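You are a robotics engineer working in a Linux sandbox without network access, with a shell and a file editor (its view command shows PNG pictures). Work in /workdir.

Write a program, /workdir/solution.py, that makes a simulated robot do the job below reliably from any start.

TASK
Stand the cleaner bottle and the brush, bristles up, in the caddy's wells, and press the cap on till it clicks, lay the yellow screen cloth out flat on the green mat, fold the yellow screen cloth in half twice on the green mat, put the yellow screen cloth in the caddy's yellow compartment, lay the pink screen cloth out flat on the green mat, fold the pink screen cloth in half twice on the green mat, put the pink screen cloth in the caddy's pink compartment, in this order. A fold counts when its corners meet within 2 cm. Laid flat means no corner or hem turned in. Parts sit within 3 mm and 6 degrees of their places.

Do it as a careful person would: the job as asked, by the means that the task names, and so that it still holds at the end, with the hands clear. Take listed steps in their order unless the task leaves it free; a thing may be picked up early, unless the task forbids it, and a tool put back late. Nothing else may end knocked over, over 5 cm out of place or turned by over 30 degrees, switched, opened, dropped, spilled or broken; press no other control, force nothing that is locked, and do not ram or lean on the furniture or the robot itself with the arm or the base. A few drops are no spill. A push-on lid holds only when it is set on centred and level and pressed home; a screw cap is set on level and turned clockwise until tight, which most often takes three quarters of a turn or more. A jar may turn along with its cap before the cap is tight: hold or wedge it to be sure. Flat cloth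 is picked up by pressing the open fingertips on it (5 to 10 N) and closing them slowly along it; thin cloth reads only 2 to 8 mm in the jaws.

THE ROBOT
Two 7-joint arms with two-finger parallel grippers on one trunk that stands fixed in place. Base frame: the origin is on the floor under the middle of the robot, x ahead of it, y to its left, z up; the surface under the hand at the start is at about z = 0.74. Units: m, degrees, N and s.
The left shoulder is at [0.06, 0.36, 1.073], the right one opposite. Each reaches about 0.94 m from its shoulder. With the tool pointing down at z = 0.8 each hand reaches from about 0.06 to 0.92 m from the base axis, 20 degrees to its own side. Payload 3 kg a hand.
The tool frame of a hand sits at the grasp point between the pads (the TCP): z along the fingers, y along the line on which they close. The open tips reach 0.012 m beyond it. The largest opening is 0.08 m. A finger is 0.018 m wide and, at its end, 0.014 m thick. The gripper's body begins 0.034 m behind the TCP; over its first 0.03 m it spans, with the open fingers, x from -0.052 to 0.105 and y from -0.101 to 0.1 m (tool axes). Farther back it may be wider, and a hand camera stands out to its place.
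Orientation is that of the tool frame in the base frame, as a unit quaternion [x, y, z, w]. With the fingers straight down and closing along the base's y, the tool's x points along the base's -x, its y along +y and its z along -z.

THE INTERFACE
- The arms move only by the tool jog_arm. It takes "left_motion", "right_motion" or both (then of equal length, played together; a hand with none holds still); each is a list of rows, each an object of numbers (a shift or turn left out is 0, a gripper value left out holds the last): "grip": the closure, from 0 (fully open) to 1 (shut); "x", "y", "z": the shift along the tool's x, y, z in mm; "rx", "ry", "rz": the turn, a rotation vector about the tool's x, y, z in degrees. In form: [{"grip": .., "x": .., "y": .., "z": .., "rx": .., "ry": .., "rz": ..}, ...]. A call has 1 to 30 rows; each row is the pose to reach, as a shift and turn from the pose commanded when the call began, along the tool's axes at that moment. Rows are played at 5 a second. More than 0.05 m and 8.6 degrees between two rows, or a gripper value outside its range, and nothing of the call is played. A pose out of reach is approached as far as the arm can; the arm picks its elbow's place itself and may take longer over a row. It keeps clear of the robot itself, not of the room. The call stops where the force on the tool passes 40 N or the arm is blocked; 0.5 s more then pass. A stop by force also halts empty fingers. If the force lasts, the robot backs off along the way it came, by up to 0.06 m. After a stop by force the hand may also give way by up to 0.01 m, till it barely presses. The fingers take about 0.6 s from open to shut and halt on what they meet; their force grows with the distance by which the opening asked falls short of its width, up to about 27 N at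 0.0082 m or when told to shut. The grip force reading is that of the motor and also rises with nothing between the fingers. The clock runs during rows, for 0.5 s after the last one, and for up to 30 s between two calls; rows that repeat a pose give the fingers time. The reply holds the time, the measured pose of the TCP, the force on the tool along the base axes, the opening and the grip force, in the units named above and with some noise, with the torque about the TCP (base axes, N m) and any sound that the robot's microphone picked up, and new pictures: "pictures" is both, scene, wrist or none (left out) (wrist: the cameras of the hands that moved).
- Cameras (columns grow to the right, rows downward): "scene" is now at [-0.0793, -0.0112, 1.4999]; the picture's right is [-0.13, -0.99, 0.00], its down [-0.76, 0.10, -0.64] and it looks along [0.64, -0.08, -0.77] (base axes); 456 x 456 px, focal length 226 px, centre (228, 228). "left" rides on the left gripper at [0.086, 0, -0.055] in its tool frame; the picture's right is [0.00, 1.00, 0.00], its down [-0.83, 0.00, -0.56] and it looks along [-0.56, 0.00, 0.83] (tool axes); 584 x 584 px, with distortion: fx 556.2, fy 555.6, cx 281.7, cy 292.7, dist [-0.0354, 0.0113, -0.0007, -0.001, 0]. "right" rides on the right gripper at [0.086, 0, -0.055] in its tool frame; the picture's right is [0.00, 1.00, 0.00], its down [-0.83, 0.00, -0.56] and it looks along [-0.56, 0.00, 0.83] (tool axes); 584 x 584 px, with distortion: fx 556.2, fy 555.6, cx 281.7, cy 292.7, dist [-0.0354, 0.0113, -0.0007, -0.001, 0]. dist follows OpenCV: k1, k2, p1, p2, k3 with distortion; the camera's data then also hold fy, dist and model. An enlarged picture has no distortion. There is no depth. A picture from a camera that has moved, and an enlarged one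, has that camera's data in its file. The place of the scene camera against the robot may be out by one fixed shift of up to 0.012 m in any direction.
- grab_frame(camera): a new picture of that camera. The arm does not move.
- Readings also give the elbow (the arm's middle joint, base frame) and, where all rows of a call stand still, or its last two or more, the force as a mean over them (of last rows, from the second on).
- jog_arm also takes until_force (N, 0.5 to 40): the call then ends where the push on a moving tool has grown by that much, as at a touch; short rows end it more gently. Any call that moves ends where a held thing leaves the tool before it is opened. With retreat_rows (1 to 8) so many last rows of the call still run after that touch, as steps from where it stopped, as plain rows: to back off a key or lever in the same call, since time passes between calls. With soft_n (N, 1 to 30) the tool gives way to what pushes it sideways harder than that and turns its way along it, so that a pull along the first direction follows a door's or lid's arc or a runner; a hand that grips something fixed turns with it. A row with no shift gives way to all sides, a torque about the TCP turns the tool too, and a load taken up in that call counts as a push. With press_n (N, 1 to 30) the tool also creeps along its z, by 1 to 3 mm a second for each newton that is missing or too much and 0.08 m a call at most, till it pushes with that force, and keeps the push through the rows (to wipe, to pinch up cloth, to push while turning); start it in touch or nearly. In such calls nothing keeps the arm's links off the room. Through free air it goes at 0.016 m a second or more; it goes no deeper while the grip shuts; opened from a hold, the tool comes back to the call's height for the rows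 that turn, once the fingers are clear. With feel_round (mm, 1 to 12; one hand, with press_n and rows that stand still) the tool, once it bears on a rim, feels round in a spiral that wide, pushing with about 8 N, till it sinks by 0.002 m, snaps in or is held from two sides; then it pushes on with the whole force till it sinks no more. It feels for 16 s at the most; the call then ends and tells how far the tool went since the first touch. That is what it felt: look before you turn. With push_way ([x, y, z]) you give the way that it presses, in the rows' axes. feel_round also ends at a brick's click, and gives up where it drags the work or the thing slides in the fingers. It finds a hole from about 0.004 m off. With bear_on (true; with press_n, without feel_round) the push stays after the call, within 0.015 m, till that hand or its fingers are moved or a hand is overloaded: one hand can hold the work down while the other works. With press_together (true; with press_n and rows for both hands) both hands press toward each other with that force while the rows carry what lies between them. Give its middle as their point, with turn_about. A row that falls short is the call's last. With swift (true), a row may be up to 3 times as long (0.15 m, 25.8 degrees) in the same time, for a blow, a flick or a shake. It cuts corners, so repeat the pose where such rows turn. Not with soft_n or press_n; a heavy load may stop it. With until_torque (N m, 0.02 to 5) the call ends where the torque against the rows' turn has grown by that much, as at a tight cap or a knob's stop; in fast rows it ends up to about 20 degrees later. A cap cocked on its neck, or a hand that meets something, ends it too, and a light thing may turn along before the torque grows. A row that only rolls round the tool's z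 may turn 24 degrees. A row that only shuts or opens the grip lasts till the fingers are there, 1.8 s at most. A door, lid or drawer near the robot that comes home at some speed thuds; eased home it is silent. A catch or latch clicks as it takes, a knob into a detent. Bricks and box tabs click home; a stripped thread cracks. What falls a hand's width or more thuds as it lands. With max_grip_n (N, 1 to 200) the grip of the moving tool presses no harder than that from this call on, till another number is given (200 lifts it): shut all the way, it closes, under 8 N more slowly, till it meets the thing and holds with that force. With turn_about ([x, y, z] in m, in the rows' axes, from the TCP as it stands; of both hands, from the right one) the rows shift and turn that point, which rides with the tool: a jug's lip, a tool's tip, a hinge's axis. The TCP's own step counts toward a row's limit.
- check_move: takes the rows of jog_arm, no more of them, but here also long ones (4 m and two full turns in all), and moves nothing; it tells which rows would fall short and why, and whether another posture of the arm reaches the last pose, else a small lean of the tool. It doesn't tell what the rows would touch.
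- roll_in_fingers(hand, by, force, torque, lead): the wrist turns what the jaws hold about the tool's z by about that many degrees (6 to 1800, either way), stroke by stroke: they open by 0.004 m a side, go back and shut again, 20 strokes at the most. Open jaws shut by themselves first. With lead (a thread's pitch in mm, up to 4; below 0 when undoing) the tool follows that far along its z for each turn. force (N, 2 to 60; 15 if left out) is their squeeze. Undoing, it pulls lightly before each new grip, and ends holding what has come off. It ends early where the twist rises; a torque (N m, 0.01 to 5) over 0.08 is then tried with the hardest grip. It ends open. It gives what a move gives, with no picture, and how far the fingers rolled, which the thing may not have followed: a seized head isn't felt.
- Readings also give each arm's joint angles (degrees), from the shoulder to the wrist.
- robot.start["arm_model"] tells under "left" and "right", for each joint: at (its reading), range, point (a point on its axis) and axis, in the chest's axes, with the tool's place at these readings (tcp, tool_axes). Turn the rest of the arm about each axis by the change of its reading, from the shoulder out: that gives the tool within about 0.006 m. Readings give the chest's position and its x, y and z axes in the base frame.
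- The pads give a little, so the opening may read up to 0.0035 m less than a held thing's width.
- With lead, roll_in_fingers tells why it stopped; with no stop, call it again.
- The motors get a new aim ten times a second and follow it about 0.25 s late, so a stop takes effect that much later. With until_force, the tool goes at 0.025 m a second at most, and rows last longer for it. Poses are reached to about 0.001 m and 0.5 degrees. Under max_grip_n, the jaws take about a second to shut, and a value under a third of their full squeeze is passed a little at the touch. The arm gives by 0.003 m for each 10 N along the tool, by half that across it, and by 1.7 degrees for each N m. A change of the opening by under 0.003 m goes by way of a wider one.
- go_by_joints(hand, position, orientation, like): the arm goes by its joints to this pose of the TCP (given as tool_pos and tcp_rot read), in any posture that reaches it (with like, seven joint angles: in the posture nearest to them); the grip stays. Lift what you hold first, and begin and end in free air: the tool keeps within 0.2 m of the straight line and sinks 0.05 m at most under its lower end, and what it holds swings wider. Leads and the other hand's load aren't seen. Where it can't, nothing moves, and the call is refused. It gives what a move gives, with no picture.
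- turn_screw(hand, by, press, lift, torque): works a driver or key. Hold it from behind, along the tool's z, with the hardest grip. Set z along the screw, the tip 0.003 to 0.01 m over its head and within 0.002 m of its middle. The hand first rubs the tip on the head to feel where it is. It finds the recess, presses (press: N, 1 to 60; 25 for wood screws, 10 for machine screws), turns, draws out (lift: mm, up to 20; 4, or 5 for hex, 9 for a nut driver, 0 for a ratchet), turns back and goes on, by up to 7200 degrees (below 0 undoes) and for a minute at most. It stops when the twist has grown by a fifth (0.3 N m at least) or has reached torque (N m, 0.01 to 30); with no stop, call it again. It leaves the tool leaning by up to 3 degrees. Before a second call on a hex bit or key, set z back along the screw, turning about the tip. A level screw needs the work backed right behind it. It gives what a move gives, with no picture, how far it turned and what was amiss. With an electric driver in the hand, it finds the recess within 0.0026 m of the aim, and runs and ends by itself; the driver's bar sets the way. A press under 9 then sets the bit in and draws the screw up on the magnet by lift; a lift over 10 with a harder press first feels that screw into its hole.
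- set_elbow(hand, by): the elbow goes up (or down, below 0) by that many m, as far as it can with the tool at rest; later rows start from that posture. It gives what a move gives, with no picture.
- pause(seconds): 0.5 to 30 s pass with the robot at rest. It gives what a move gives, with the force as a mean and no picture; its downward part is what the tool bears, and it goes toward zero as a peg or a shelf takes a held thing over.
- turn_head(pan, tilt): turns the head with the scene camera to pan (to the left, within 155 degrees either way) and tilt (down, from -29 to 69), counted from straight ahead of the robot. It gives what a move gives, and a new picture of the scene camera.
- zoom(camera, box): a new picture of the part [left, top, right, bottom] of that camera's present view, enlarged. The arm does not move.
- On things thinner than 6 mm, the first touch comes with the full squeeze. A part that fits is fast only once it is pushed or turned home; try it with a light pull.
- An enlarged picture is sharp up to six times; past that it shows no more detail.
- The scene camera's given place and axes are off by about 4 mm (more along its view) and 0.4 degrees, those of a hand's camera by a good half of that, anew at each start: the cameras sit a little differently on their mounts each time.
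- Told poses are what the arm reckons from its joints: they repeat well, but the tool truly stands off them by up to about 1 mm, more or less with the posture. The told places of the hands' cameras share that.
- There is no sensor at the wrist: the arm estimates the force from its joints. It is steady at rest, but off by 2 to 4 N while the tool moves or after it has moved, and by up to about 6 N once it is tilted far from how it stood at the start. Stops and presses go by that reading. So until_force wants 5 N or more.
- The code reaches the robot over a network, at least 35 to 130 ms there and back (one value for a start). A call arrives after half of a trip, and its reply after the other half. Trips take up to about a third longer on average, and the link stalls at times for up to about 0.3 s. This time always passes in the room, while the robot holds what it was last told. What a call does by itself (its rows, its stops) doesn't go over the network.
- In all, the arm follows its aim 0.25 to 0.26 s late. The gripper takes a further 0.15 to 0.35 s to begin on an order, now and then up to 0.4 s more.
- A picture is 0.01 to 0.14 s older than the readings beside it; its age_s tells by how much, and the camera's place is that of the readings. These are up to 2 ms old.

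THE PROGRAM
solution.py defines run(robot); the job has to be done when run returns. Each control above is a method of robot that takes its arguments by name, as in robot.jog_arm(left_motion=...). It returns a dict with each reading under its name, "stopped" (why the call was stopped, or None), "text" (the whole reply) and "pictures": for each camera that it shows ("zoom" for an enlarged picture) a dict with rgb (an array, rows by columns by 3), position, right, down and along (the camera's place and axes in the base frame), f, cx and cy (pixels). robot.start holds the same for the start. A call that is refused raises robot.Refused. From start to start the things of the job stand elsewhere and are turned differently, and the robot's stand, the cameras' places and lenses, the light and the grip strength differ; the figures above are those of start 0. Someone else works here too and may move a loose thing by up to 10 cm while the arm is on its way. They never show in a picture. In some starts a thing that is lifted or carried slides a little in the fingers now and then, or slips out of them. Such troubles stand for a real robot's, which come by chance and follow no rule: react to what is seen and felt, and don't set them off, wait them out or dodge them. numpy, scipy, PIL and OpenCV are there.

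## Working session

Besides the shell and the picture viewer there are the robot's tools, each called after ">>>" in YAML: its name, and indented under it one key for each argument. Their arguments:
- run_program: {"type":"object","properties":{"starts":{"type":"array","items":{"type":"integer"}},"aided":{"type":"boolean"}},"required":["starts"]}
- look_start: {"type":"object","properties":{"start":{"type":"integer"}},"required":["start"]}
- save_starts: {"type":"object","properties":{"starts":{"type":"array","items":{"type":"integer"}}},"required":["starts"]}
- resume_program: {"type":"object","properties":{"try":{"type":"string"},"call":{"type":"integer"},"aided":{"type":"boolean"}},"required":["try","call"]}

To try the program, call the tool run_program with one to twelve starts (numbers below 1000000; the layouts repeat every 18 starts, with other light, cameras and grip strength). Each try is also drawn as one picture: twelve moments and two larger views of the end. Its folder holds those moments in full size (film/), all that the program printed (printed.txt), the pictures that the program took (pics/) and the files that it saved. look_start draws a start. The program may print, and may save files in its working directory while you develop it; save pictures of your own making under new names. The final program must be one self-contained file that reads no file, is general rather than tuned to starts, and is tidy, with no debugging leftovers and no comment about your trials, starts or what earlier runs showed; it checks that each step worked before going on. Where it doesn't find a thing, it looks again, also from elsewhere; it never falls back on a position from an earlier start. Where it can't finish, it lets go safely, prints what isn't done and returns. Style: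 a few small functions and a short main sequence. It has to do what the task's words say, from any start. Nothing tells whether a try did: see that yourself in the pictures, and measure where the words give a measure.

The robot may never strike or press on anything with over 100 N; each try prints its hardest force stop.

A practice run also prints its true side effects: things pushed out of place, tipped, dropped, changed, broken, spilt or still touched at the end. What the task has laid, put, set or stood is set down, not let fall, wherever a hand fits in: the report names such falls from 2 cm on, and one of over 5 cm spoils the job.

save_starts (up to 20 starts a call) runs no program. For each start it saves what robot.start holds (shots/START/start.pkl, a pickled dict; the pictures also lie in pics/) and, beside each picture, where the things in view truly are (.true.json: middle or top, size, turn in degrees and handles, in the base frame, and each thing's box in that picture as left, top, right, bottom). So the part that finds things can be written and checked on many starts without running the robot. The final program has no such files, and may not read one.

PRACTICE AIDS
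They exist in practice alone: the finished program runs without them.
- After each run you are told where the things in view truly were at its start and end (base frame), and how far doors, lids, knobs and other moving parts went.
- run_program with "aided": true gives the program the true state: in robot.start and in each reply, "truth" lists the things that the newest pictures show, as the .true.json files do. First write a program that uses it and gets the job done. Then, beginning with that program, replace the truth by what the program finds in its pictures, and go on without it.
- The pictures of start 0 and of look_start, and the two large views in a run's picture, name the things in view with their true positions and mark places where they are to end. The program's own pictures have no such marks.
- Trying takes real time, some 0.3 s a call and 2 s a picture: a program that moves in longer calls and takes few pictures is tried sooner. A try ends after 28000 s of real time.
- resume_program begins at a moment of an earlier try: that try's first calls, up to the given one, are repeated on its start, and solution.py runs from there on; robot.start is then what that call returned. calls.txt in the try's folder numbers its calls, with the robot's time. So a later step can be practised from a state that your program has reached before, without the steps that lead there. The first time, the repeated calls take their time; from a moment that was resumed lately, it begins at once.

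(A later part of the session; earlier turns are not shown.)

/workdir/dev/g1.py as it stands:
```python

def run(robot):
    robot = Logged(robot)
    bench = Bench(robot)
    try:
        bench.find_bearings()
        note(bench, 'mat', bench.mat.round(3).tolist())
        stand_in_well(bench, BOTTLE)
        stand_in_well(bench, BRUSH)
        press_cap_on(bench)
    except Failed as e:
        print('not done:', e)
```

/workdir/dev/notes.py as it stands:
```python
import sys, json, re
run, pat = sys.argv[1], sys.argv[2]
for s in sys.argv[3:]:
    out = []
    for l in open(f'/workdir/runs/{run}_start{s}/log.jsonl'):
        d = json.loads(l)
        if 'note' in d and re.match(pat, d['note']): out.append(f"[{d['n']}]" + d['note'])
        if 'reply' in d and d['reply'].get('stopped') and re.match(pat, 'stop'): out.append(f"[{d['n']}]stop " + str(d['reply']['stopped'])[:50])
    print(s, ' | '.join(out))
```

>>> run_program:
  starts: [18,19,20,21,22,23,24,25,26,28,31,33]
  aided: true

```text
start 18: the program ran to its end; ended at 67 s after 33 calls; force stops 0; side effects: none; picture: runs/025_start18/film.png
truly, at the start (base frame, m): cleaning caddy middle [0.689, -0.432, 0.758], turned -89.0 degrees; screen cleaner bottle middle [0.639, -0.433, 0.803], turned -89.0 degrees; dusting brush middle [0.738, -0.372, 0.791], turned -89.0 degrees; bottle cap middle [0.543, -0.369, 0.76], turned 91.0 degrees; yellow screen cloth middle [0.539, 0.208, 0.758], its own corners [[0.478, 0.139, 0.741], [0.527, 0.214, 0.741], [0.584, 0.308, 0.741], [0.621, 0.235, 0.753]], 21% lying open; green mat top [0.657, -0.225, 0.74], turned -90.0 degrees; caddy's yellow compartment top [0.591, -0.407, 0.744], turned -89.0 degrees; pink screen cloth middle [0.832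, 0.233, 0.762], its own corners [[0.754, 0.172, 0.772], [0.758, 0.3, 0.741], [0.788, 0.345, 0.754], [0.906, 0.177, 0.754]], 26% lying open; orange t-shirt middle [0.621, -0.696, 0.793], its own corners (two of the hem, then the upper outer ends) [[0.741, -0.676, 0.795], [0.738, -0.741, 0.79], [0.65, -0.767, 0.791], [0.655, -0.625, 0.793]], the middle of its top edge [0.746, -0.697, 0.789], 28% lying open; folded orange t-shirt middle [0.63, -0.703, 0.771], turned -89.0 degrees; folded orange t-shirt middle [0.639, -0.698, 0.75], turned -91.0 degrees
truly, at the end (base frame, m): cleaning caddy middle [0.688, -0.432, 0.758], turned -89.0 degrees; screen cleaner bottle middle [0.61, -0.531, 0.803], turned -91.0 degrees; dusting brush middle [0.72, -0.53, 0.791], turned -29.0 degrees; bottle cap middle [0.61, -0.531, 0.853], turned 29.0 degrees; yellow screen cloth middle [0.539, 0.208, 0.758], its own corners [[0.478, 0.139, 0.741], [0.527, 0.214, 0.741], [0.584, 0.308, 0.741], [0.621, 0.235, 0.753]], 21% lying open; green mat top [0.657, -0.225, 0.74], turned -90.0 degrees; caddy's yellow compartment top [0.591, -0.407, 0.744], turned -89.0 degrees; pink screen cloth middle [0.832, 0.233, 0.762], its own corners [[0.754, 0.172, 0.772], [0.758, 0.3, 0.741], [0.788, 0.345, 0.754], [0.906, 0.177, 0.754]], 26% lying open; caddy's pink compartment top [0.785, -0.404, 0.744], turned -89.0 degrees; orange t-shirt middle [0.621, -0.696, 0.793], its own corners (two of the hem, then the upper outer ends) [[0.741, -0.676, 0.795], [0.738, -0.741, 0.79], [0.65, -0.767, 0.791], [0.655, -0.625, 0.793]], the middle of its top edge [0.746, -0.697, 0.789], 28% lying open; folded orange t-shirt middle [0.63, -0.703, 0.771], turned -89.0 degrees; folded orange t-shirt middle [0.639, -0.698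, 0.75], turned -91.0 degrees

start 19: the program ran to its end; ended at 90 s after 35 calls; force stops 0; side effects: none; picture: runs/025_start19/film.png
truly, at the start (base frame, m): cleaning caddy middle [0.597, -0.235, 0.758], turned -82.0 degrees; screen cleaner bottle middle [0.547, -0.242, 0.803], turned -82.0 degrees; dusting brush middle [0.638, -0.168, 0.791], turned -82.0 degrees; bottle cap middle [0.444, -0.191, 0.76], turned 98.0 degrees; yellow screen cloth middle [0.438, 0.358, 0.758], its own corners [[0.378, 0.289, 0.741], [0.427, 0.364, 0.741], [0.484, 0.458, 0.741], [0.521, 0.385, 0.753]], 21% lying open; green mat top [0.557, -0.075, 0.74], turned -90.0 degrees; caddy's yellow compartment top [0.497, -0.222, 0.744], turned -82.0 degrees; pink screen cloth middle [0.72, 0.359, 0.76], its own corners [[0.653, 0.307, 0.777], [0.654, 0.413, 0.741], [0.693, 0.491, 0.765], [0.781, 0.287, 0.759]], 30% lying open; caddy's pink compartment top [0.689, -0.194, 0.744], turned -82.0 degrees; orange t-shirt middle [0.521, -0.546, 0.793], its own corners (two of the hem, then the upper outer ends) [[0.641, -0.526, 0.795], [0.637, -0.591, 0.79], [0.55, -0.617, 0.791], [0.555, -0.475, 0.793]], the middle of its top edge [0.646, -0.547, 0.789], 28% lying open; folded orange t-shirt middle [0.53, -0.553, 0.771], turned -89.0 degrees
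truly, at the end (base frame, m): cleaning caddy middle [0.601, -0.229, 0.758], turned -83.0 degrees; screen cleaner bottle middle [0.534, -0.336, 0.803], turned -82.0 degrees; dusting brush middle [0.643, -0.322, 0.791], turned -21.0 degrees; bottle cap middle [0.534, -0.336, 0.853], turned 147.0 degrees; yellow screen cloth middle [0.438, 0.358, 0.758], its own corners [[0.378, 0.289, 0.741], [0.427, 0.364, 0.741], [0.484, 0.458, 0.741], [0.521, 0.385, 0.753]], 21% lying open; green mat top [0.557, -0.075, 0.74], turned -90.0 degrees; caddy's yellow compartment top [0.502, -0.214, 0.744], turned -83.0 degrees; pink screen cloth middle [0.72, 0.359, 0.76], its own corners [[0.653, 0.307, 0.777], [0.654, 0.413, 0.741], [0.693, 0.491, 0.765], [0.781, 0.287, 0.759]], 30% lying open; caddy's pink compartment top [0.694, -0.19, 0.744], turned -83.0 degrees; orange t-shirt middle [0.521, -0.546, 0.793], its own corners (two of the hem, then the upper outer ends) [[0.641, -0.526, 0.795], [0.637, -0.591, 0.79], [0.55, -0.617, 0.791], [0.555, -0.475, 0.793]], the middle of its top edge [0.646, -0.547, 0.789], 28% lying open; folded orange t-shirt middle [0.53, -0.553, 0.771], turned -89.0 degrees; folded orange t-shirt middle [0.539, -0.548, 0.75], turned -91.0 degrees

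start 20: the program ran to its end; ended at 82 s after 40 calls; force stops 0; side effects: none; picture: runs/025_start20/film.png
truly, at the start (base frame, m): cleaning caddy middle [0.675, -0.333, 0.758], turned -80.0 degrees; screen cleaner bottle middle [0.626, -0.342, 0.803], turned -80.0 degrees; dusting brush middle [0.714, -0.265, 0.791], turned -80.0 degrees; bottle cap middle [0.521, -0.295, 0.76], turned 100.0 degrees; yellow screen cloth middle [0.538, 0.258, 0.758], its own corners [[0.478, 0.189, 0.741], [0.527, 0.264, 0.741], [0.584, 0.358, 0.741], [0.621, 0.285, 0.753]], 21% lying open; green mat top [0.657, -0.175, 0.74], turned -90.0 degrees; caddy's yellow compartment top [0.575, -0.324, 0.744], turned -80.0 degrees; pink screen cloth middle [0.824, 0.206, 0.759], its own corners [[0.733, 0.167, 0.765], [0.771, 0.276, 0.741], [0.799, 0.341, 0.743], [0.884, 0.15, 0.741]], 35% lying open; caddy's pink compartment top [0.766, -0.29, 0.744], turned -80.0 degrees
truly, at the end (base frame, m): cleaning caddy middle [0.678, -0.337, 0.758], turned -79.0 degrees; screen cleaner bottle middle [0.531, -0.318, 0.762], turned -16.0 degrees; dusting brush middle [0.716, -0.269, 0.791], turned -79.0 degrees; bottle cap middle [0.504, -0.29, 0.76], turned 110.0 degrees; yellow screen cloth middle [0.538, 0.258, 0.758], its own corners [[0.478, 0.189, 0.741], [0.527, 0.264, 0.741], [0.584, 0.358, 0.741], [0.621, 0.285, 0.753]], 21% lying open; green mat top [0.657, -0.175, 0.74], turned -90.0 degrees; caddy's yellow compartment top [0.578, -0.329, 0.744], turned -79.0 degrees; pink screen cloth middle [0.824, 0.206, 0.759], its own corners [[0.733, 0.167, 0.765], [0.771, 0.276, 0.741], [0.799, 0.341, 0.743], [0.884, 0.15, 0.741]], 35% lying open; orange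 t-shirt middle [0.621, -0.646, 0.793], its own corners (two of the hem, then the upper outer ends) [[0.741, -0.626, 0.795], [0.737, -0.691, 0.79], [0.65, -0.717, 0.791], [0.655, -0.575, 0.793]], the middle of its top edge [0.746, -0.647, 0.789], 28% lying open; folded orange t-shirt middle [0.63, -0.653, 0.771], turned -89.0 degrees; folded orange t-shirt middle [0.639, -0.648, 0.75], turned -91.0 degrees
not done: the bottle does not go into its well

start 21: the program ran to its end; ended at 88 s after 35 calls; force stops 0; side effects: none; picture: runs/025_start21/film.png
truly, at the start (base frame, m): cleaning caddy middle [0.591, -0.241, 0.758], turned -90.0 degrees; screen cleaner bottle middle [0.541, -0.241, 0.803], turned -90.0 degrees; dusting brush middle [0.641, -0.181, 0.791], turned -90.0 degrees; bottle cap middle [0.446, -0.176, 0.76], turned 90.0 degrees; yellow screen cloth middle [0.488, 0.358, 0.758], its own corners [[0.428, 0.289, 0.741], [0.477, 0.364, 0.741], [0.534, 0.458, 0.741], [0.571, 0.385, 0.753]], 21% lying open; green mat top [0.607, -0.075, 0.74], turned -90.0 degrees; caddy's yellow compartment top [0.494, -0.214, 0.744], turned -90.0 degrees; pink screen cloth middle [0.725, 0.354, 0.761], its own corners [[0.634, 0.305, 0.741], [0.669, 0.413, 0.742], [0.682, 0.454, 0.769], [0.798, 0.278, 0.767]], 27% lying open; caddy's pink compartment top [0.688, -0.213, 0.744], turned -90.0 degrees; orange t-shirt middle [0.571, -0.546, 0.793], its own corners (two of the hem, then the upper outer ends) [[0.691, -0.526, 0.795], [0.687, -0.591, 0.79], [0.6, -0.617, 0.791], [0.605, -0.475, 0.793]], the middle of its top edge [0.696, -0.547, 0.789], 28% lying open; folded orange t-shirt middle [0.58, -0.553, 0.771], turned -89.0 degrees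; folded orange t-shirt middle [0.589, -0.548, 0.75], turned -91.0 degrees
truly, at the end (base frame, m): cleaning caddy middle [0.589, -0.239, 0.758], turned -91.0 degrees; screen cleaner bottle middle [0.508, -0.335, 0.803], turned -91.0 degrees; dusting brush middle [0.618, -0.337, 0.791], turned -30.0 degrees; bottle cap middle [0.508, -0.335, 0.853], turned 40.0 degrees; yellow screen cloth middle [0.488, 0.358, 0.758], its own corners [[0.428, 0.289, 0.741], [0.477, 0.364, 0.741], [0.534, 0.458, 0.741], [0.571, 0.385, 0.753]], 21% lying open; green mat top [0.607, -0.075, 0.74], turned -90.0 degrees; caddy's yellow compartment top [0.493, -0.21, 0.744], turned -91.0 degrees; pink screen cloth middle [0.725, 0.354, 0.761], its own corners [[0.634, 0.305, 0.741], [0.669, 0.413, 0.742], [0.682, 0.454, 0.769], [0.798, 0.278, 0.767]], 27% lying open; caddy's pink compartment top [0.687, -0.214, 0.744], turned -91.0 degrees; orange t-shirt middle [0.571, -0.546, 0.793], its own corners (two of the hem, then the upper outer ends) [[0.691, -0.526, 0.795], [0.687, -0.591, 0.79], [0.6, -0.617, 0.791], [0.605, -0.475, 0.793]], the middle of its top edge [0.696, -0.547, 0.789], 28% lying open; folded orange t-shirt middle [0.58, -0.553, 0.771], turned -89.0 degrees; folded orange t-shirt middle [0.589, -0.548, 0.75], turned -91.0 degrees

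start 22: the program ran to its end; ended at 71 s after 34 calls; force stops 0; side effects: none; picture: runs/025_start22/film.png
truly, at the start (base frame, m): cleaning caddy middle [0.638, -0.297, 0.758], turned -96.0 degrees; screen cleaner bottle middle [0.588, -0.292, 0.803], turned -96.0 degrees; dusting brush middle [0.694, -0.243, 0.791], turned -96.0 degrees; bottle cap middle [0.501, -0.217, 0.76], turned 84.0 degrees; yellow screen cloth middle [0.488, 0.308, 0.758], its own corners [[0.428, 0.239, 0.741], [0.477, 0.314, 0.741], [0.534, 0.408, 0.741], [0.571, 0.335, 0.753]], 21% lying open; green mat top [0.607, -0.125, 0.74], turned -90.0 degrees; caddy's yellow compartment top [0.545, -0.26, 0.744], turned -96.0 degrees; pink screen cloth middle [0.725, 0.304, 0.761], its own corners [[0.634, 0.255, 0.741], [0.67, 0.363, 0.742], [0.682, 0.404, 0.769], [0.798, 0.228, 0.767]], 27% lying open; caddy's pink compartment top [0.738, -0.282, 0.744], turned -96.0 degrees; orange t-shirt middle [0.571, -0.596, 0.793], its own corners (two of the hem, then the upper outer ends) [[0.691, -0.576, 0.795], [0.687, -0.641, 0.79], [0.6, -0.667, 0.791], [0.605, -0.525, 0.793]], the middle of its top edge [0.696, -0.597, 0.789], 28% lying open; folded orange t-shirt middle [0.58, -0.603, 0.771], turned -89.0 degrees; folded orange t-shirt middle [0.589, -0.598, 0.75], turned -91.0 degrees
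truly, at the end (base frame, m): cleaning caddy middle [0.639, -0.298, 0.758], turned -96.0 degrees; screen cleaner bottle middle [0.548, -0.385, 0.803], turned -97.0 degrees; dusting brush middle [0.657, -0.397, 0.791], turned -47.0 degrees; bottle cap middle [0.548, -0.385, 0.853], turned 34.0 degrees; yellow screen cloth middle [0.488, 0.308, 0.758], its own corners [[0.428, 0.239, 0.741], [0.477, 0.314, 0.741], [0.534, 0.408, 0.741], [0.571, 0.335, 0.753]], 21% lying open; green mat top [0.607, -0.125, 0.74], turned -90.0 degrees; caddy's yellow compartment top [0.545, -0.26, 0.744], turned -96.0 degrees; pink screen cloth middle [0.725, 0.304, 0.761], its own corners [[0.634, 0.255, 0.741], [0.67, 0.363, 0.742], [0.682, 0.404, 0.769], [0.798, 0.228, 0.767]], 27% lying open; caddy's pink compartment top [0.738, -0.281, 0.744], turned -96.0 degrees; orange t-shirt middle [0.571, -0.596, 0.793], its own corners (two of the hem, then the upper outer ends) [[0.691, -0.576, 0.795], [0.687, -0.641, 0.79], [0.6, -0.667, 0.791], [0.605, -0.525, 0.793]], the middle of its top edge [0.696, -0.597, 0.789], 28% lying open; folded orange t-shirt middle [0.58, -0.603, 0.771], turned -89.0 degrees; folded orange t-shirt middle [0.589, -0.598, 0.75], turned -91.0 degrees

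start 23: the program ran to its end; ended at 92 s after 35 calls; force stops 0; side effects: none; picture: runs/025_start23/film.png
truly, at the start (base frame, m): cleaning caddy middle [0.726, -0.244, 0.758], turned -95.0 degrees; screen cleaner bottle middle [0.676, -0.24, 0.803], turned -95.0 degrees; dusting brush middle [0.781, -0.188, 0.791], turned -95.0 degrees; bottle cap middle [0.587, -0.167, 0.76], turned 85.0 degrees; yellow screen cloth middle [0.588, 0.358, 0.758], its own corners [[0.528, 0.289, 0.741], [0.577, 0.364, 0.741], [0.634, 0.458, 0.741], [0.671, 0.385, 0.753]], 21% lying open; green mat top [0.707, -0.075, 0.74], turned -90.0 degrees; caddy's yellow compartment top [0.631, -0.209, 0.744], turned -95.0 degrees; pink screen cloth middle [0.825, 0.354, 0.761], its own corners [[0.734, 0.305, 0.741], [0.769, 0.413, 0.742], [0.782, 0.454, 0.769], [0.898, 0.278, 0.767]], 27% lying open; caddy's pink compartment top [0.825, -0.225, 0.744], turned -95.0 degrees; orange t-shirt middle [0.671, -0.546, 0.793], its own corners (two of the hem, then the upper outer ends) [[0.791, -0.526, 0.795], [0.787, -0.591, 0.79], [0.7, -0.617, 0.791], [0.705, -0.475, 0.793]], the middle of its top edge [0.796, -0.547, 0.789], 28% lying open; folded orange t-shirt middle [0.68, -0.553, 0.771], turned -89.0 degrees
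truly, at the end (base frame, m): cleaning caddy middle [0.725, -0.243, 0.758], turned -94.0 degrees; screen cleaner bottle middle [0.638, -0.334, 0.803], turned -94.0 degrees; dusting brush middle [0.748, -0.343, 0.791], turned -45.0 degrees; bottle cap middle [0.638, -0.334, 0.853], turned 36.0 degrees; yellow screen cloth middle [0.588, 0.358, 0.758], its own corners [[0.528, 0.289, 0.741], [0.577, 0.364, 0.741], [0.634, 0.458, 0.741], [0.671, 0.385, 0.753]], 21% lying open; green mat top [0.707, -0.075, 0.74], turned -90.0 degrees; caddy's yellow compartment top [0.63, -0.209, 0.744], turned -94.0 degrees; pink screen cloth middle [0.825, 0.354, 0.761], its own corners [[0.734, 0.305, 0.741], [0.769, 0.413, 0.742], [0.782, 0.454, 0.769], [0.898, 0.278, 0.767]], 27% lying open; caddy's pink compartment top [0.824, -0.224, 0.744], turned -94.0 degrees; orange t-shirt middle [0.671, -0.546, 0.793], its own corners (two of the hem, then the upper outer ends) [[0.791, -0.526, 0.795], [0.787, -0.591, 0.79], [0.7, -0.617, 0.791], [0.705, -0.475, 0.793]], the middle of its top edge [0.796, -0.547, 0.789], 28% lying open; folded orange t-shirt middle [0.68, -0.553, 0.771], turned -89.0 degrees; folded orange t-shirt middle [0.689, -0.548, 0.75], turned -91.0 degrees

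start 24: the program ran to its end; ended at 83 s after 34 calls; force stops 0; side effects: none; picture: runs/025_start24/film.png
truly, at the start (base frame, m): cleaning caddy middle [0.636, -0.284, 0.758], turned -89.0 degrees; screen cleaner bottle middle [0.586, -0.285, 0.803], turned -89.0 degrees; dusting brush middle [0.685, -0.224, 0.791], turned -89.0 degrees; bottle cap middle [0.49, -0.222, 0.76], turned 91.0 degrees; yellow screen cloth middle [0.539, 0.308, 0.758], its own corners [[0.479, 0.238, 0.741], [0.527, 0.314, 0.741], [0.584, 0.408, 0.741], [0.621, 0.335, 0.753]], 21% lying open; green mat top [0.657, -0.125, 0.74], turned -90.0 degrees; caddy's yellow compartment top [0.538, -0.259, 0.744], turned -89.0 degrees; pink screen cloth middle [0.82, 0.344, 0.759], its own corners [[0.737, 0.296, 0.775], [0.736, 0.402, 0.741], [0.779, 0.455, 0.768], [0.886, 0.268, 0.752]], 30% lying open; caddy's pink compartment top [0.732, -0.256, 0.744], turned -89.0 degrees
truly, at the end (base frame, m): cleaning caddy middle [0.636, -0.283, 0.758], turned -89.0 degrees; screen cleaner bottle middle [0.558, -0.381, 0.803], turned -88.0 degrees; dusting brush middle [0.667, -0.381, 0.791], turned -29.0 degrees; bottle cap middle [0.558, -0.382, 0.852], turned 29.0 degrees; yellow screen cloth middle [0.539, 0.308, 0.758], its own corners [[0.479, 0.238, 0.741], [0.527, 0.314, 0.741], [0.584, 0.408, 0.741], [0.621, 0.335, 0.753]], 21% lying open; green mat top [0.657, -0.125, 0.74], turned -90.0 degrees; caddy's yellow compartment top [0.539, -0.257, 0.744], turned -89.0 degrees; pink screen cloth middle [0.82, 0.344, 0.759], its own corners [[0.737, 0.296, 0.775], [0.736, 0.402, 0.741], [0.779, 0.455, 0.768], [0.886, 0.268, 0.752]], 30% lying open; caddy's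 pink compartment top [0.732, -0.255, 0.744], turned -89.0 degrees; orange t-shirt middle [0.62, -0.597, 0.793], its own corners (two of the hem, then the upper outer ends) [[0.741, -0.576, 0.795], [0.737, -0.641, 0.79], [0.65, -0.668, 0.791], [0.655, -0.525, 0.793]], the middle of its top edge [0.746, -0.597, 0.789], 28% lying open; folded orange t-shirt middle [0.63, -0.603, 0.771], turned -89.0 degrees; folded orange t-shirt middle [0.638, -0.598, 0.75], turned -91.0 degrees

start 25: the program ran to its end; ended at 73 s after 34 calls; force stops 0; side effects: none; picture: runs/025_start25/film.png
truly, at the start (base frame, m): cleaning caddy middle [0.521, -0.233, 0.758], turned -89.0 degrees; screen cleaner bottle middle [0.471, -0.234, 0.803], turned -89.0 degrees; dusting brush middle [0.57, -0.172, 0.791], turned -89.0 degrees; bottle cap middle [0.375, -0.17, 0.76], turned 91.0 degrees; yellow screen cloth middle [0.388, 0.358, 0.758], its own corners [[0.328, 0.289, 0.741], [0.377, 0.364, 0.741], [0.434, 0.458, 0.741], [0.471, 0.385, 0.753]], 21% lying open; green mat top [0.507, -0.075, 0.74], turned -90.0 degrees; caddy's yellow compartment top [0.424, -0.207, 0.744], turned -89.0 degrees; pink screen cloth middle [0.702, 0.387, 0.757], its own corners [[0.633, 0.277, 0.742], [0.615, 0.44, 0.741], [0.643, 0.466, 0.742], [0.766, 0.389, 0.741]], 38% lying open; caddy's pink compartment top [0.618, -0.204, 0.744], turned -89.0 degrees; orange t-shirt middle [0.471, -0.547, 0.793], its own corners (two of the hem, then the upper outer ends) [[0.591, -0.526, 0.795], [0.587, -0.591, 0.79], [0.5, -0.617, 0.791], [0.505, -0.475, 0.793]], the middle of its top edge [0.596, -0.547, 0.789], 28% lying open; folded orange t-shirt middle [0.48, -0.553,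 0.771], turned -89.0 degrees; folded orange t-shirt middle [0.489, -0.548, 0.75], turned -91.0 degrees
truly, at the end (base frame, m): cleaning caddy middle [0.521, -0.233, 0.758], turned -89.0 degrees; screen cleaner bottle middle [0.443, -0.331, 0.803], turned -88.0 degrees; dusting brush middle [0.553, -0.33, 0.791], turned -28.0 degrees; bottle cap middle [0.443, -0.331, 0.853], turned 30.0 degrees; yellow screen cloth middle [0.388, 0.358, 0.758], its own corners [[0.328, 0.289, 0.741], [0.377, 0.364, 0.741], [0.434, 0.458, 0.741], [0.471, 0.385, 0.753]], 21% lying open; green mat top [0.507, -0.075, 0.74], turned -90.0 degrees; caddy's yellow compartment top [0.424, -0.208, 0.744], turned -89.0 degrees; pink screen cloth middle [0.702, 0.387, 0.757], its own corners [[0.633, 0.277, 0.742], [0.615, 0.44, 0.741], [0.643, 0.466, 0.742], [0.766, 0.389, 0.741]], 38% lying open; caddy's pink compartment top [0.618, -0.204, 0.744], turned -89.0 degrees; orange t-shirt middle [0.471, -0.547, 0.793], its own corners (two of the hem, then the upper outer ends) [[0.591, -0.526, 0.795], [0.587, -0.591, 0.79], [0.5, -0.617, 0.791], [0.505, -0.475, 0.793]], the middle of its top edge [0.596, -0.547, 0.789], 28% lying open; folded orange t-shirt middle [0.48, -0.553, 0.771], turned -89.0 degrees; folded orange t-shirt middle [0.489, -0.548, 0.75], turned -91.0 degrees

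start 26: the program ran to its end; ended at 93 s after 42 calls; force stops 0; side effects: none; picture: runs/025_start26/film.png
truly, at the start (base frame, m): cleaning caddy middle [0.7, -0.334, 0.758], turned -85.0 degrees; screen cleaner bottle middle [0.651, -0.339, 0.803], turned -85.0 degrees; dusting brush middle [0.745, -0.27, 0.791], turned -85.0 degrees; bottle cap middle [0.55, -0.282, 0.76], turned 95.0 degrees; yellow screen cloth middle [0.538, 0.258, 0.758], its own corners [[0.478, 0.189, 0.741], [0.527, 0.264, 0.741], [0.584, 0.358, 0.741], [0.621, 0.285, 0.753]], 21% lying open; green mat top [0.657, -0.175, 0.74], turned -90.0 degrees; caddy's yellow compartment top [0.602, -0.316, 0.744], turned -85.0 degrees; pink screen cloth middle [0.775, 0.254, 0.761], its own corners [[0.684, 0.205, 0.741], [0.72, 0.313, 0.742], [0.732, 0.354, 0.769], [0.849, 0.178, 0.767]], 27% lying open; caddy's pink compartment top [0.795, -0.299, 0.744], turned -85.0 degrees; orange t-shirt middle [0.621, -0.646, 0.793], its own corners (two of the hem, then the upper outer ends) [[0.741, -0.626, 0.795], [0.737, -0.691, 0.79], [0.65, -0.717, 0.791], [0.655, -0.575, 0.793]], the middle of its top edge [0.746, -0.647, 0.789], 28% lying open; folded orange t-shirt middle [0.63, -0.653, 0.771], turned -89.0 degrees; folded orange t-shirt middle [0.639, -0.648, 0.75], turned -91.0 degrees
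truly, at the end (base frame, m): cleaning caddy middle [0.704, -0.334, 0.758], turned -85.0 degrees; screen cleaner bottle middle [0.643, -0.301, 0.762], turned -128.0 degrees; dusting brush middle [0.749, -0.27, 0.791], turned -85.0 degrees; bottle cap middle [0.554, -0.282, 0.76], turned 95.0 degrees; yellow screen cloth middle [0.538, 0.258, 0.758], its own corners [[0.478, 0.189, 0.741], [0.527, 0.264, 0.741], [0.584, 0.358, 0.741], [0.621, 0.285, 0.753]], 21% lying open; green mat top [0.657, -0.175, 0.74], turned -90.0 degrees; caddy's yellow compartment top [0.605, -0.316, 0.744], turned -85.0 degrees; pink screen cloth middle [0.775, 0.254, 0.761], its own corners [[0.684, 0.205, 0.741], [0.72, 0.313, 0.742], [0.732, 0.354, 0.769], [0.849, 0.178, 0.767]], 27% lying open; caddy's pink compartment top [0.799, -0.299, 0.744], turned -85.0 degrees; orange t-shirt middle [0.621, -0.646, 0.793], its own corners (two of the hem, then the upper outer ends) [[0.741, -0.626, 0.795], [0.737, -0.691, 0.79], [0.65, -0.717, 0.791], [0.655, -0.575, 0.793]], the middle of its top edge [0.746, -0.647, 0.789], 28% lying open; folded orange t-shirt middle [0.63, -0.653, 0.771], turned -89.0 degrees; folded orange t-shirt middle [0.639, -0.648, 0.75], turned -91.0 degrees
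not done: the bottle does not go into its well

start 28: the program ran to its end; ended at 68 s after 33 calls; force stops 0; side effects: none; picture: runs/025_start28/film.png
truly, at the start (base frame, m): cleaning caddy middle [0.677, -0.183, 0.758], turned -82.0 degrees; screen cleaner bottle middle [0.628, -0.19, 0.803], turned -82.0 degrees; dusting brush middle [0.718, -0.117, 0.791], turned -82.0 degrees; bottle cap middle [0.525, -0.139, 0.76], turned 98.0 degrees; yellow screen cloth middle [0.488, 0.408, 0.758], its own corners [[0.428, 0.339, 0.741], [0.477, 0.414, 0.741], [0.534, 0.508, 0.741], [0.571, 0.435, 0.753]], 21% lying open; green mat top [0.607, -0.025, 0.74], turned -90.0 degrees; caddy's yellow compartment top [0.577, -0.17, 0.744], turned -82.0 degrees; pink screen cloth middle [0.768, 0.425, 0.757], its own corners [[0.678, 0.368, 0.749], [0.713, 0.499, 0.741], [0.738, 0.548, 0.743], [0.868, 0.391, 0.741]], 37% lying open; caddy's pink compartment top [0.77, -0.143, 0.744], turned -82.0 degrees; orange t-shirt middle [0.571, -0.496, 0.793], its own corners (two of the hem, then the upper outer ends) [[0.691, -0.476, 0.795], [0.687, -0.541, 0.79], [0.6, -0.567, 0.791], [0.605, -0.425, 0.793]], the middle of its top edge [0.696, -0.497, 0.789], 28% lying open; folded orange t-shirt middle [0.58, -0.503, 0.771], turned -89.0 degrees; folded orange t-shirt middle [0.589, -0.498, 0.75], turned -91.0 degrees
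truly, at the end (base frame, m): cleaning caddy middle [0.677, -0.183, 0.758], turned -82.0 degrees; screen cleaner bottle middle [0.612, -0.29, 0.803], turned -82.0 degrees; dusting brush middle [0.721, -0.276, 0.791], turned -22.0 degrees; bottle cap middle [0.612, -0.29, 0.853], turned 148.0 degrees; yellow screen cloth middle [0.488, 0.408, 0.758], its own corners [[0.428, 0.339, 0.741], [0.477, 0.414, 0.741], [0.534, 0.508, 0.741], [0.571, 0.435, 0.753]], 21% lying open; green mat top [0.607, -0.025, 0.74], turned -90.0 degrees; caddy's yellow compartment top [0.577, -0.17, 0.744], turned -82.0 degrees; pink screen cloth middle [0.768, 0.425, 0.757], its own corners [[0.678, 0.368, 0.749], [0.713, 0.499, 0.741], [0.738, 0.548, 0.743], [0.868, 0.391, 0.741]], 37% lying open; caddy's pink compartment top [0.77, -0.143, 0.744], turned -82.0 degrees; orange t-shirt middle [0.571, -0.496, 0.793], its own corners (two of the hem, then the upper outer ends) [[0.691, -0.476, 0.795], [0.687, -0.541, 0.79], [0.6, -0.567, 0.791], [0.605, -0.425, 0.793]], the middle of its top edge [0.696, -0.497, 0.789], 28% lying open; folded orange t-shirt middle [0.58, -0.503, 0.771], turned -89.0 degrees; folded orange t-shirt middle [0.589, -0.498, 0.75], turned -91.0 degrees

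start 31: the program ran to its end; ended at 82 s after 41 calls; force stops 0; side effects: none; picture: runs/025_start31/film.png
truly, at the start (base frame, m): cleaning caddy middle [0.727, -0.235, 0.758], turned -80.0 degrees; screen cleaner bottle middle [0.678, -0.243, 0.803], turned -80.0 degrees; dusting brush middle [0.766, -0.168, 0.791], turned -80.0 degrees; bottle cap middle [0.573, -0.195, 0.76], turned 100.0 degrees; yellow screen cloth middle [0.588, 0.358, 0.758], its own corners [[0.528, 0.289, 0.741], [0.577, 0.364, 0.741], [0.634, 0.458, 0.741], [0.671, 0.385, 0.753]], 21% lying open; green mat top [0.707, -0.075, 0.74], turned -90.0 degrees; caddy's yellow compartment top [0.627, -0.225, 0.744], turned -80.0 degrees; pink screen cloth middle [0.825, 0.354, 0.761], its own corners [[0.734, 0.305, 0.741], [0.769, 0.413, 0.742], [0.782, 0.454, 0.769], [0.898, 0.278, 0.767]], 27% lying open; caddy's pink compartment top [0.818, -0.192, 0.744], turned -80.0 degrees; orange t-shirt middle [0.671, -0.546, 0.793], its own corners (two of the hem, then the upper outer ends) [[0.791, -0.526, 0.795], [0.787, -0.591, 0.79], [0.7, -0.617, 0.791], [0.705, -0.475, 0.793]], the middle of its top edge [0.796, -0.547, 0.789], 28% lying open; folded orange t-shirt middle [0.68, -0.553, 0.771], turned -89.0 degrees; folded orange t-shirt middle [0.689, -0.548, 0.75], turned -91.0 degrees
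truly, at the end (base frame, m): cleaning caddy middle [0.727, -0.235, 0.758], turned -80.0 degrees; screen cleaner bottle middle [0.665, -0.344, 0.803], turned -74.0 degrees; dusting brush middle [0.773, -0.327, 0.791], turned -21.0 degrees; bottle cap middle [0.665, -0.344, 0.853], turned 151.0 degrees; yellow screen cloth middle [0.588, 0.358, 0.758], its own corners [[0.528, 0.289, 0.741], [0.577, 0.364, 0.741], [0.634, 0.458, 0.741], [0.671, 0.385, 0.753]], 21% lying open; green mat top [0.707, -0.075, 0.74], turned -90.0 degrees; caddy's yellow compartment top [0.627, -0.225, 0.744], turned -80.0 degrees; pink screen cloth middle [0.825, 0.354, 0.761], its own corners [[0.734, 0.305, 0.741], [0.769, 0.413, 0.742], [0.782, 0.454, 0.769], [0.898, 0.278, 0.767]], 27% lying open; caddy's pink compartment top [0.819, -0.192, 0.744], turned -80.0 degrees; orange t-shirt middle [0.671, -0.546, 0.793], its own corners (two of the hem, then the upper outer ends) [[0.791, -0.526, 0.795], [0.787, -0.591, 0.79], [0.7, -0.617, 0.791], [0.705, -0.475, 0.793]], the middle of its top edge [0.796, -0.547, 0.789], 28% lying open; folded orange t-shirt middle [0.68, -0.553, 0.771], turned -89.0 degrees; folded orange t-shirt middle [0.689, -0.548, 0.75], turned -91.0 degrees

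start 33: the program ran to its end; ended at 69 s after 32 calls; force stops 0; side effects: none; picture: runs/025_start33/film.png
truly, at the start (base frame, m): cleaning caddy middle [0.693, -0.237, 0.758], turned -76.0 degrees; screen cleaner bottle middle [0.645, -0.249, 0.803], turned -76.0 degrees; dusting brush middle [0.727, -0.167, 0.791], turned -76.0 degrees; bottle cap middle [0.537, -0.21, 0.76], turned 104.0 degrees; yellow screen cloth middle [0.539, 0.358, 0.758], its own corners [[0.479, 0.288, 0.741], [0.527, 0.364, 0.741], [0.584, 0.458, 0.741], [0.621, 0.385, 0.753]], 21% lying open; green mat top [0.657, -0.075, 0.74], turned -90.0 degrees; caddy's yellow compartment top [0.593, -0.235, 0.744], turned -76.0 degrees; pink screen cloth middle [0.813, 0.392, 0.758], its own corners [[0.738, 0.333, 0.775], [0.749, 0.463, 0.741], [0.778, 0.507, 0.743], [0.87, 0.328, 0.765]], 31% lying open; caddy's pink compartment top [0.781, -0.187, 0.744], turned -76.0 degrees
truly, at the end (base frame, m): cleaning caddy middle [0.693, -0.237, 0.758], turned -76.0 degrees; screen cleaner bottle middle [0.64, -0.352, 0.803], turned -76.0 degrees; dusting brush middle [0.747, -0.324, 0.791], turned -6.0 degrees; bottle cap middle [0.64, -0.352, 0.853], turned 35.0 degrees; yellow screen cloth middle [0.539, 0.358, 0.758], its own corners [[0.479, 0.288, 0.741], [0.527, 0.364, 0.741], [0.584, 0.458, 0.741], [0.621, 0.385, 0.753]], 21% lying open; green mat top [0.657, -0.075, 0.74], turned -90.0 degrees; caddy's yellow compartment top [0.592, -0.235, 0.744], turned -76.0 degrees; pink screen cloth middle [0.813, 0.392, 0.758], its own corners [[0.738, 0.333, 0.775], [0.749, 0.463, 0.741], [0.778, 0.507, 0.743], [0.87, 0.328, 0.765]], 31% lying open; caddy's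 pink compartment top [0.78, -0.187, 0.744], turned -76.0 degrees; orange t-shirt middle [0.62, -0.547, 0.793], its own corners (two of the hem, then the upper outer ends) [[0.741, -0.526, 0.795], [0.737, -0.591, 0.79], [0.65, -0.618, 0.791], [0.655, -0.475, 0.793]], the middle of its top edge [0.746, -0.547, 0.789], 28% lying open; folded orange t-shirt middle [0.63, -0.553, 0.771], turned -89.0 degrees; folded orange t-shirt middle [0.638, -0.548, 0.75], turned -91.0 degrees
```

```bash
cd /workdir
python3 dev/notes.py 025 'mat|survey|close|carried|lowered|felt|pressed|end' 20 26 31 19 | sed 's/ | /\n   /g' | cut -c1-330
```

```text
20 [4]mat [0.41, 0.904, 0.41]
   [5]survey bottle [-0.5, 2.3] z0.744 t0 brush [0.3, 1.6] z0.744 t0 caddy [0.3, -0.1, 0.1]
   [6]close bottle [0.2, 4.6] z0.744 t0 brush [1.5, 4.0] z0.744 t0 cap [-0.1, 2.6] z0.744 t0
   [9]carried bottle [-0.4, 5.4] z0.788 t1
   [10]lowered 0.0318
   [11]felt 0.0313  -0.3749, 1.346]
right joints allow a turn about the tool's z of: [250.0, -150.0]
the right tool went since the first touch: [0.0034, -0.0046, -0.0005]
chest position: [-0.0001, 0.0002, 1.0732]
chest axes: [[1.0, 0.0, 0.0001], [0.0, 1.0, -0.0002], [-0.0001, 0.0002, 1.0]]
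head pan, tilt: [-3.4, 39.3]
   [14]survey bottle [1.3, -59.0] z0.744 t90 brush [0.8, 1.0] z0.744 t0 cap [37.4, -7.8] z0.744 t0 caddy [-0.5, -1.1, -0.3]
   [15]close bottle [-13.1, -60.6] z0.744 t90
   [20]survey bottle [1.5, -59.2] z0.744 t90 brush [0.9, 1.7] z0.744 t0 cap [37.7, -6.8] z0.744 t0 caddy [0.5, -0.2, -0.3]
   [21]close bottle [-13.5, -60.7] z0.744 t90
   [22]close bottle [-17.2, -61.3] z0.744 t90
   [27]survey bottle [2.0, -59.9] z0.744 t90 brush [1.0, 1.4] z0.744 t0 cap [38.2, -7.3] z0.744 t0 caddy [-0.0, -0.6, -0.3]
   [28]close bottle [-13.9, -60.3] z0.744 t90
   [29]close bottle [-17.7, -61.1] z0.744 t90
   [34]survey bottle [2.1, -58.6] z0.744 t90 brush [1.2, 2.3] z0.744 t0 cap [38.3, -6.1] z0.744 t0 caddy [0.5, 0.3, -0.3]
   [35]close bottle [-14.1, -60.5] z0.744 t90
   [36]close bottle [-18.1, -61.2] z0.744 t90
26 [4]mat [0.41, 0.9, 0.409]
   [5]survey bottle [1.5, 1.1] z0.744 t0 brush [3.2, 0.6] z0.744 t0 cap [3.9, -2.1] z0.744 t0 caddy [3.9, -1.5, 0.2]
   [6]close bottle [-1.5, 1.6] z0.744 t0 brush [0.5, 0.1] z0.744 t0 cap [-0.3, -0.7] z0.744 t0
   [9]carried bottle [-1.0, 1.7] z0.789 t1
   [10]lowered 0.0321
   [11]felt 0.0315 -0.3767, 1.3369]
right joints allow a turn about the tool's z of: [250.0, -150.0]
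the right tool went since the first touch: [0.0035, -0.0046, -0.0005]
chest position: [-0.0003, 0.0003, 1.0731]
chest axes: [[1.0, 0.0, 0.0001], [0.0, 1.0, -0.0002], [-0.0001, 0.0002, 1.0]]
head pan, tilt: [-2.6, 52.5]
   [14]survey brush [0.3, -2.0] z0.744 t0 cap [1.1, -3.1] z0.744 t0 caddy [0.7, -3.5, 0.1]
   [15]survey brush [0.7, -0.7] z0.744 t0 cap [0.2, -1.9] z0.744 t0 caddy [1.0, -2.5, 0.0]
   [16]survey bottle [16.5, -13.3] z0.743 t90 brush [0.3, -0.2] z0.744 t0 cap [2.6, -2.3] z0.744 t0 caddy [1.3, -2.1, 0.3]
   [17]close bottle [26.6, -39.3] z0.743 t90 brush [1.1, 0.7] z0.744 t0 cap [-0.6, -0.7] z0.744 t0
   [18]close bottle [-110.0, 39.0] z0.743 t90 brush [0.1, 1.1] z0.744 t0 cap [109.5, -36.1] z0.744 t0
   [19]close cap [-0.4, -1.9] z0.744 t0
   [20]survey brush [1.5, -1.6] z0.744 t0 cap [2.2, -3.6] z0.744 t0 caddy [2.3, -3.5, 0.1]
   [21]survey bottle [19.0, -42.0] z0.743 t90 brush [-0.3, -0.9] z0.744 t0 cap [-0.8, -1.7] z0.744 t0 caddy [-0.4, -2.7, 0.0]
   [22]close bottle [27.4, -48.3] z0.743 t90 brush [1.0, 1.2] z0.744 t0 cap [-0.4, -0.5] z0.744 t0
   [27]survey brush [0.1, -2.4] z0.744 t0 cap [1.0, -3.4] z0.744 t0 caddy [0.8, -4.0, 0.1]
   [28]survey bottle [17.5, -43.3] z0.743 t90 brush [-0.7, -2.0] z0.744 t0 cap [-0.9, -1.3] z0.744 t0 caddy [-1.1, -3.3, -0.4]
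   [29]close bottle [26.9, -48.0] z0.743 t90 brush [1.0, 1.5] z0.744 t0 cap [-0.4, -0.3] z0.744 t0
   [34]survey brush [0.3, -2.3] z0.744 t0 cap [1.1, -3.8] z0.744 t0 caddy [0.7, -4.1, 0.1]
   [35]survey brush [0.5, -0.8] z0.744 t0 cap [0.3, -1.5] z0.744 t0 caddy [1.0, -2.5, 0.0]
   [36]survey bottle [15.3, -12.3] z0.743 t90 brush [0.3, 0.2] z0.744 t0 cap [0.8, -1.4] z0.744 t0 caddy [1.4, -1.7, 0.2]
   [37]close bottle [25.9, -39.4] z0.743 t90 brush [0.7, 0.4] z0.744 t0 cap [-1.0, -1.6] z0.744 t0
   [38]close bottle [29.2, -46.3] z0.743 t90 brush [-0.2, 1.7] z0.744 t0 cap [-0.5, -0.6] z0.744 t0
31 [4]mat [0.46, 0.954, 0.508]
   [5]survey bottle [-0.1, 1.8] z0.744 t0 brush [1.2, 2.5] z0.744 t0 cap [0.8, 1.3] z0.744 t0 caddy [0.5, 0.5, -0.5]
   [6]close bottle [-0.9, 1.1] z0.744 t0 brush [-0.1, 1.2] z0.744 t0 cap [1.1, -0.2] z0.744 t0
   [9]carried bottle [-5.4, -47.3] z0.744 t0
   [12]survey bottle [0.0, 2.0] z0.744 t0 brush [0.5, 1.3] z0.744 t0 cap [0.5, 0.6] z0.744 t0 caddy [-0.3, -0.4, -0.6]
   [13]close bottle [-0.4, 2.7] z0.744 t0 brush [-0.0, 1.8] z0.744 t0 cap [0.3, 0.5] z0.744 t0
   [16]carried bottle [-0.4, 2.8] z0.79 t0
   [17]lowered 0.0003
   [20]survey bottle [-0.4, 2.5] z0.744 t0 brush [0.6, 1.9] z0.744 t0 cap [0.6, 1.3] z0.744 t0 caddy [-0.0, 0.2, -0.7]
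   [21]survey bottle [-0.8, 2.3] z0.744 t0 brush [0.4, 1.4] z0.744 t0 cap [0.4, 0.5] z0.744 t0 caddy [-0.5, -0.2, -0.6]
   [22]close brush [-0.0, 1.7] z0.744 t0
   [25]carried brush [-2.1, 1.0] z0.79 t0
   [26]lowered 0.0001
   [29]survey bottle [-0.5, 2.0] z0.744 t0 cap [0.7, -0.2] z0.744 t0 caddy [-0.5, -0.3, -0.6]
   [30]survey bottle [0.6, 1.4] z0.744 t0 brush [-0.7, 1.0] z0.744 t0 cap [0.5, 0.2] z0.744 t0 caddy [-0.1, -0.5, -0.5]
   [31]survey bottle [-0.4, 2.6] z0.744 t0 cap [0.9, 0.9] z0.744 t0 caddy [0.2, 0.2, -0.6]
   [32]close cap [0.2, 0.8] z0.744 t0
   [35]carried cap [-0.4, 0.6] z0.876 t0
   [36]lowered 0.0118
   [37]felt 0.0019 0.0, -0.0009]
chest position: [-0.0002, 0.0001, 1.0731]
chest axes: [[1.0, 0.0, 0.0001], [0.0, 1.0, -0.0001], [-0.0001, 0.0001, 1.0]]
head pan, tilt: [-5.0, 46.5]
heard: snap
stopped in row 5 (right hand): it sank and bears again, or is held from two sides; the commanded pose is now the measured one
   [38]pressed 0.0016 s: [-8.9, 27.7, 10.7, 114.7, -8.5, 38.2, -83.0]
right_elbow: [0.2781, -0.3791, 1.3151]
right joints allow a turn about the tool's z of: [240.0, -150.0]
chest position: [-0.0008, 0.0002, 1.0729]
chest axes: [[1.0, 0.0, 0.0008], [0.0, 1.0, -0.0003], [-0.0008, 0.0003, 1.0]]
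head pan, tilt: [-5.0, 46.5]
   [41]end bottle [-5.2, 7.7] z0.744 t0
19 [4]mat [0.309, 0.803, 0.511]
   [5]survey bottle [-0.5, 0.3] z0.744 t0 brush [-0.8, 0.1] z0.744 t0 cap [-0.2, -1.5] z0.744 t0 caddy [-0.4, -1.0, 0.3]
   [6]close bottle [-2.2, 1.2] z0.744 t0 brush [-2.0, 0.4] z0.744 t0 cap [-1.2, -0.8] z0.744 t0
   [9]carried bottle [-0.6, 0.5] z0.789 t1
   [10]lowered -0.0001
   [13]survey bottle [-1.6, -0.1] z0.744 t0 brush [-1.3, -0.5] z0.744 t0 cap [-0.4, -1.9] z0.744 t0 caddy [-1.2, -1.7, 0.2]
   [14]survey bottle [-1.2, -0.4] z0.744 t0 brush [-0.9, 0.5] z0.744 t0 cap [-1.2, -0.7] z0.744 t0 caddy [-0.7, -0.8, 0.2]
   [15]close brush [-1.1, 0.7] z0.744 t0
   [18]carried brush [-2.2, 0.5] z0.789 t1
   [19]lowered 0.0294
   [20]felt 0.0001 [0.292, -0.3921, 1.3]
right joints allow a turn about the tool's z of: [300.0, -100.0]
the right tool went since the first touch: [0.0025, 0.0053, 0.0]
chest position: [-0.0002, 0.0001, 1.0729]
chest axes: [[1.0, 0.0, 0.0002], [0.0, 1.0, -0.0001], [-0.0002, 0.0001, 1.0]]
head pan, tilt: [-5.8, 51.4]
   [23]survey bottle [-1.7, -0.6] z0.744 t0 cap [-1.2, -2.3] z0.744 t0 caddy [-1.7, -2.3, 0.1]
   [24]survey bottle [-0.4, 0.5] z0.744 t0 brush [-1.8, 0.0] z0.744 t0 cap [-1.9, -0.2] z0.744 t0 caddy [-2.1, -1.1, 0.1]
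   [25]survey bottle [-2.6, 0.1] z0.744 t0 cap [-1.6, -1.6] z0.744 t0 caddy [-1.8, -1.3, 0.0]
   [26]close cap [-1.2, 1.1] z0.744 t0
   [29]carried cap [0.4, 2.1] z0.876 t0
   [30]lowered 0.013
   [31]felt 0.0017  touch: [0.002, 0.0016, -0.0103]
chest position: [-0.0, -0.0, 1.0729]
chest axes: [[1.0, 0.0, 0.0], [0.0, 1.0, 0.0], [0.0, 0.0, 1.0]]
head pan, tilt: [-5.8, 51.4]
heard: snap
stopped in row 5 (right hand): it sank and bears again, or is held from two sides; the commanded pose is now the measured one
   [32]pressed 0.0014 es: [-17.4, 11.5, 19.4, 142.0, -8.7, 27.5, -80.9]
right_elbow: [0.2011, -0.3749, 1.367]
right joints allow a turn about the tool's z of: [210.0, -160.0]
chest position: [-0.0006, 0.0002, 1.073]
chest axes: [[1.0, 0.0, 0.0006], [0.0, 1.0, -0.0003], [-0.0006, 0.0003, 1.0]]
head pan, tilt: [-5.8, 51.4]
   [35]end bottle [-2.4, 0.4] z0.744 t0 brush [-1.8, -0.8] z0.744 t0
```

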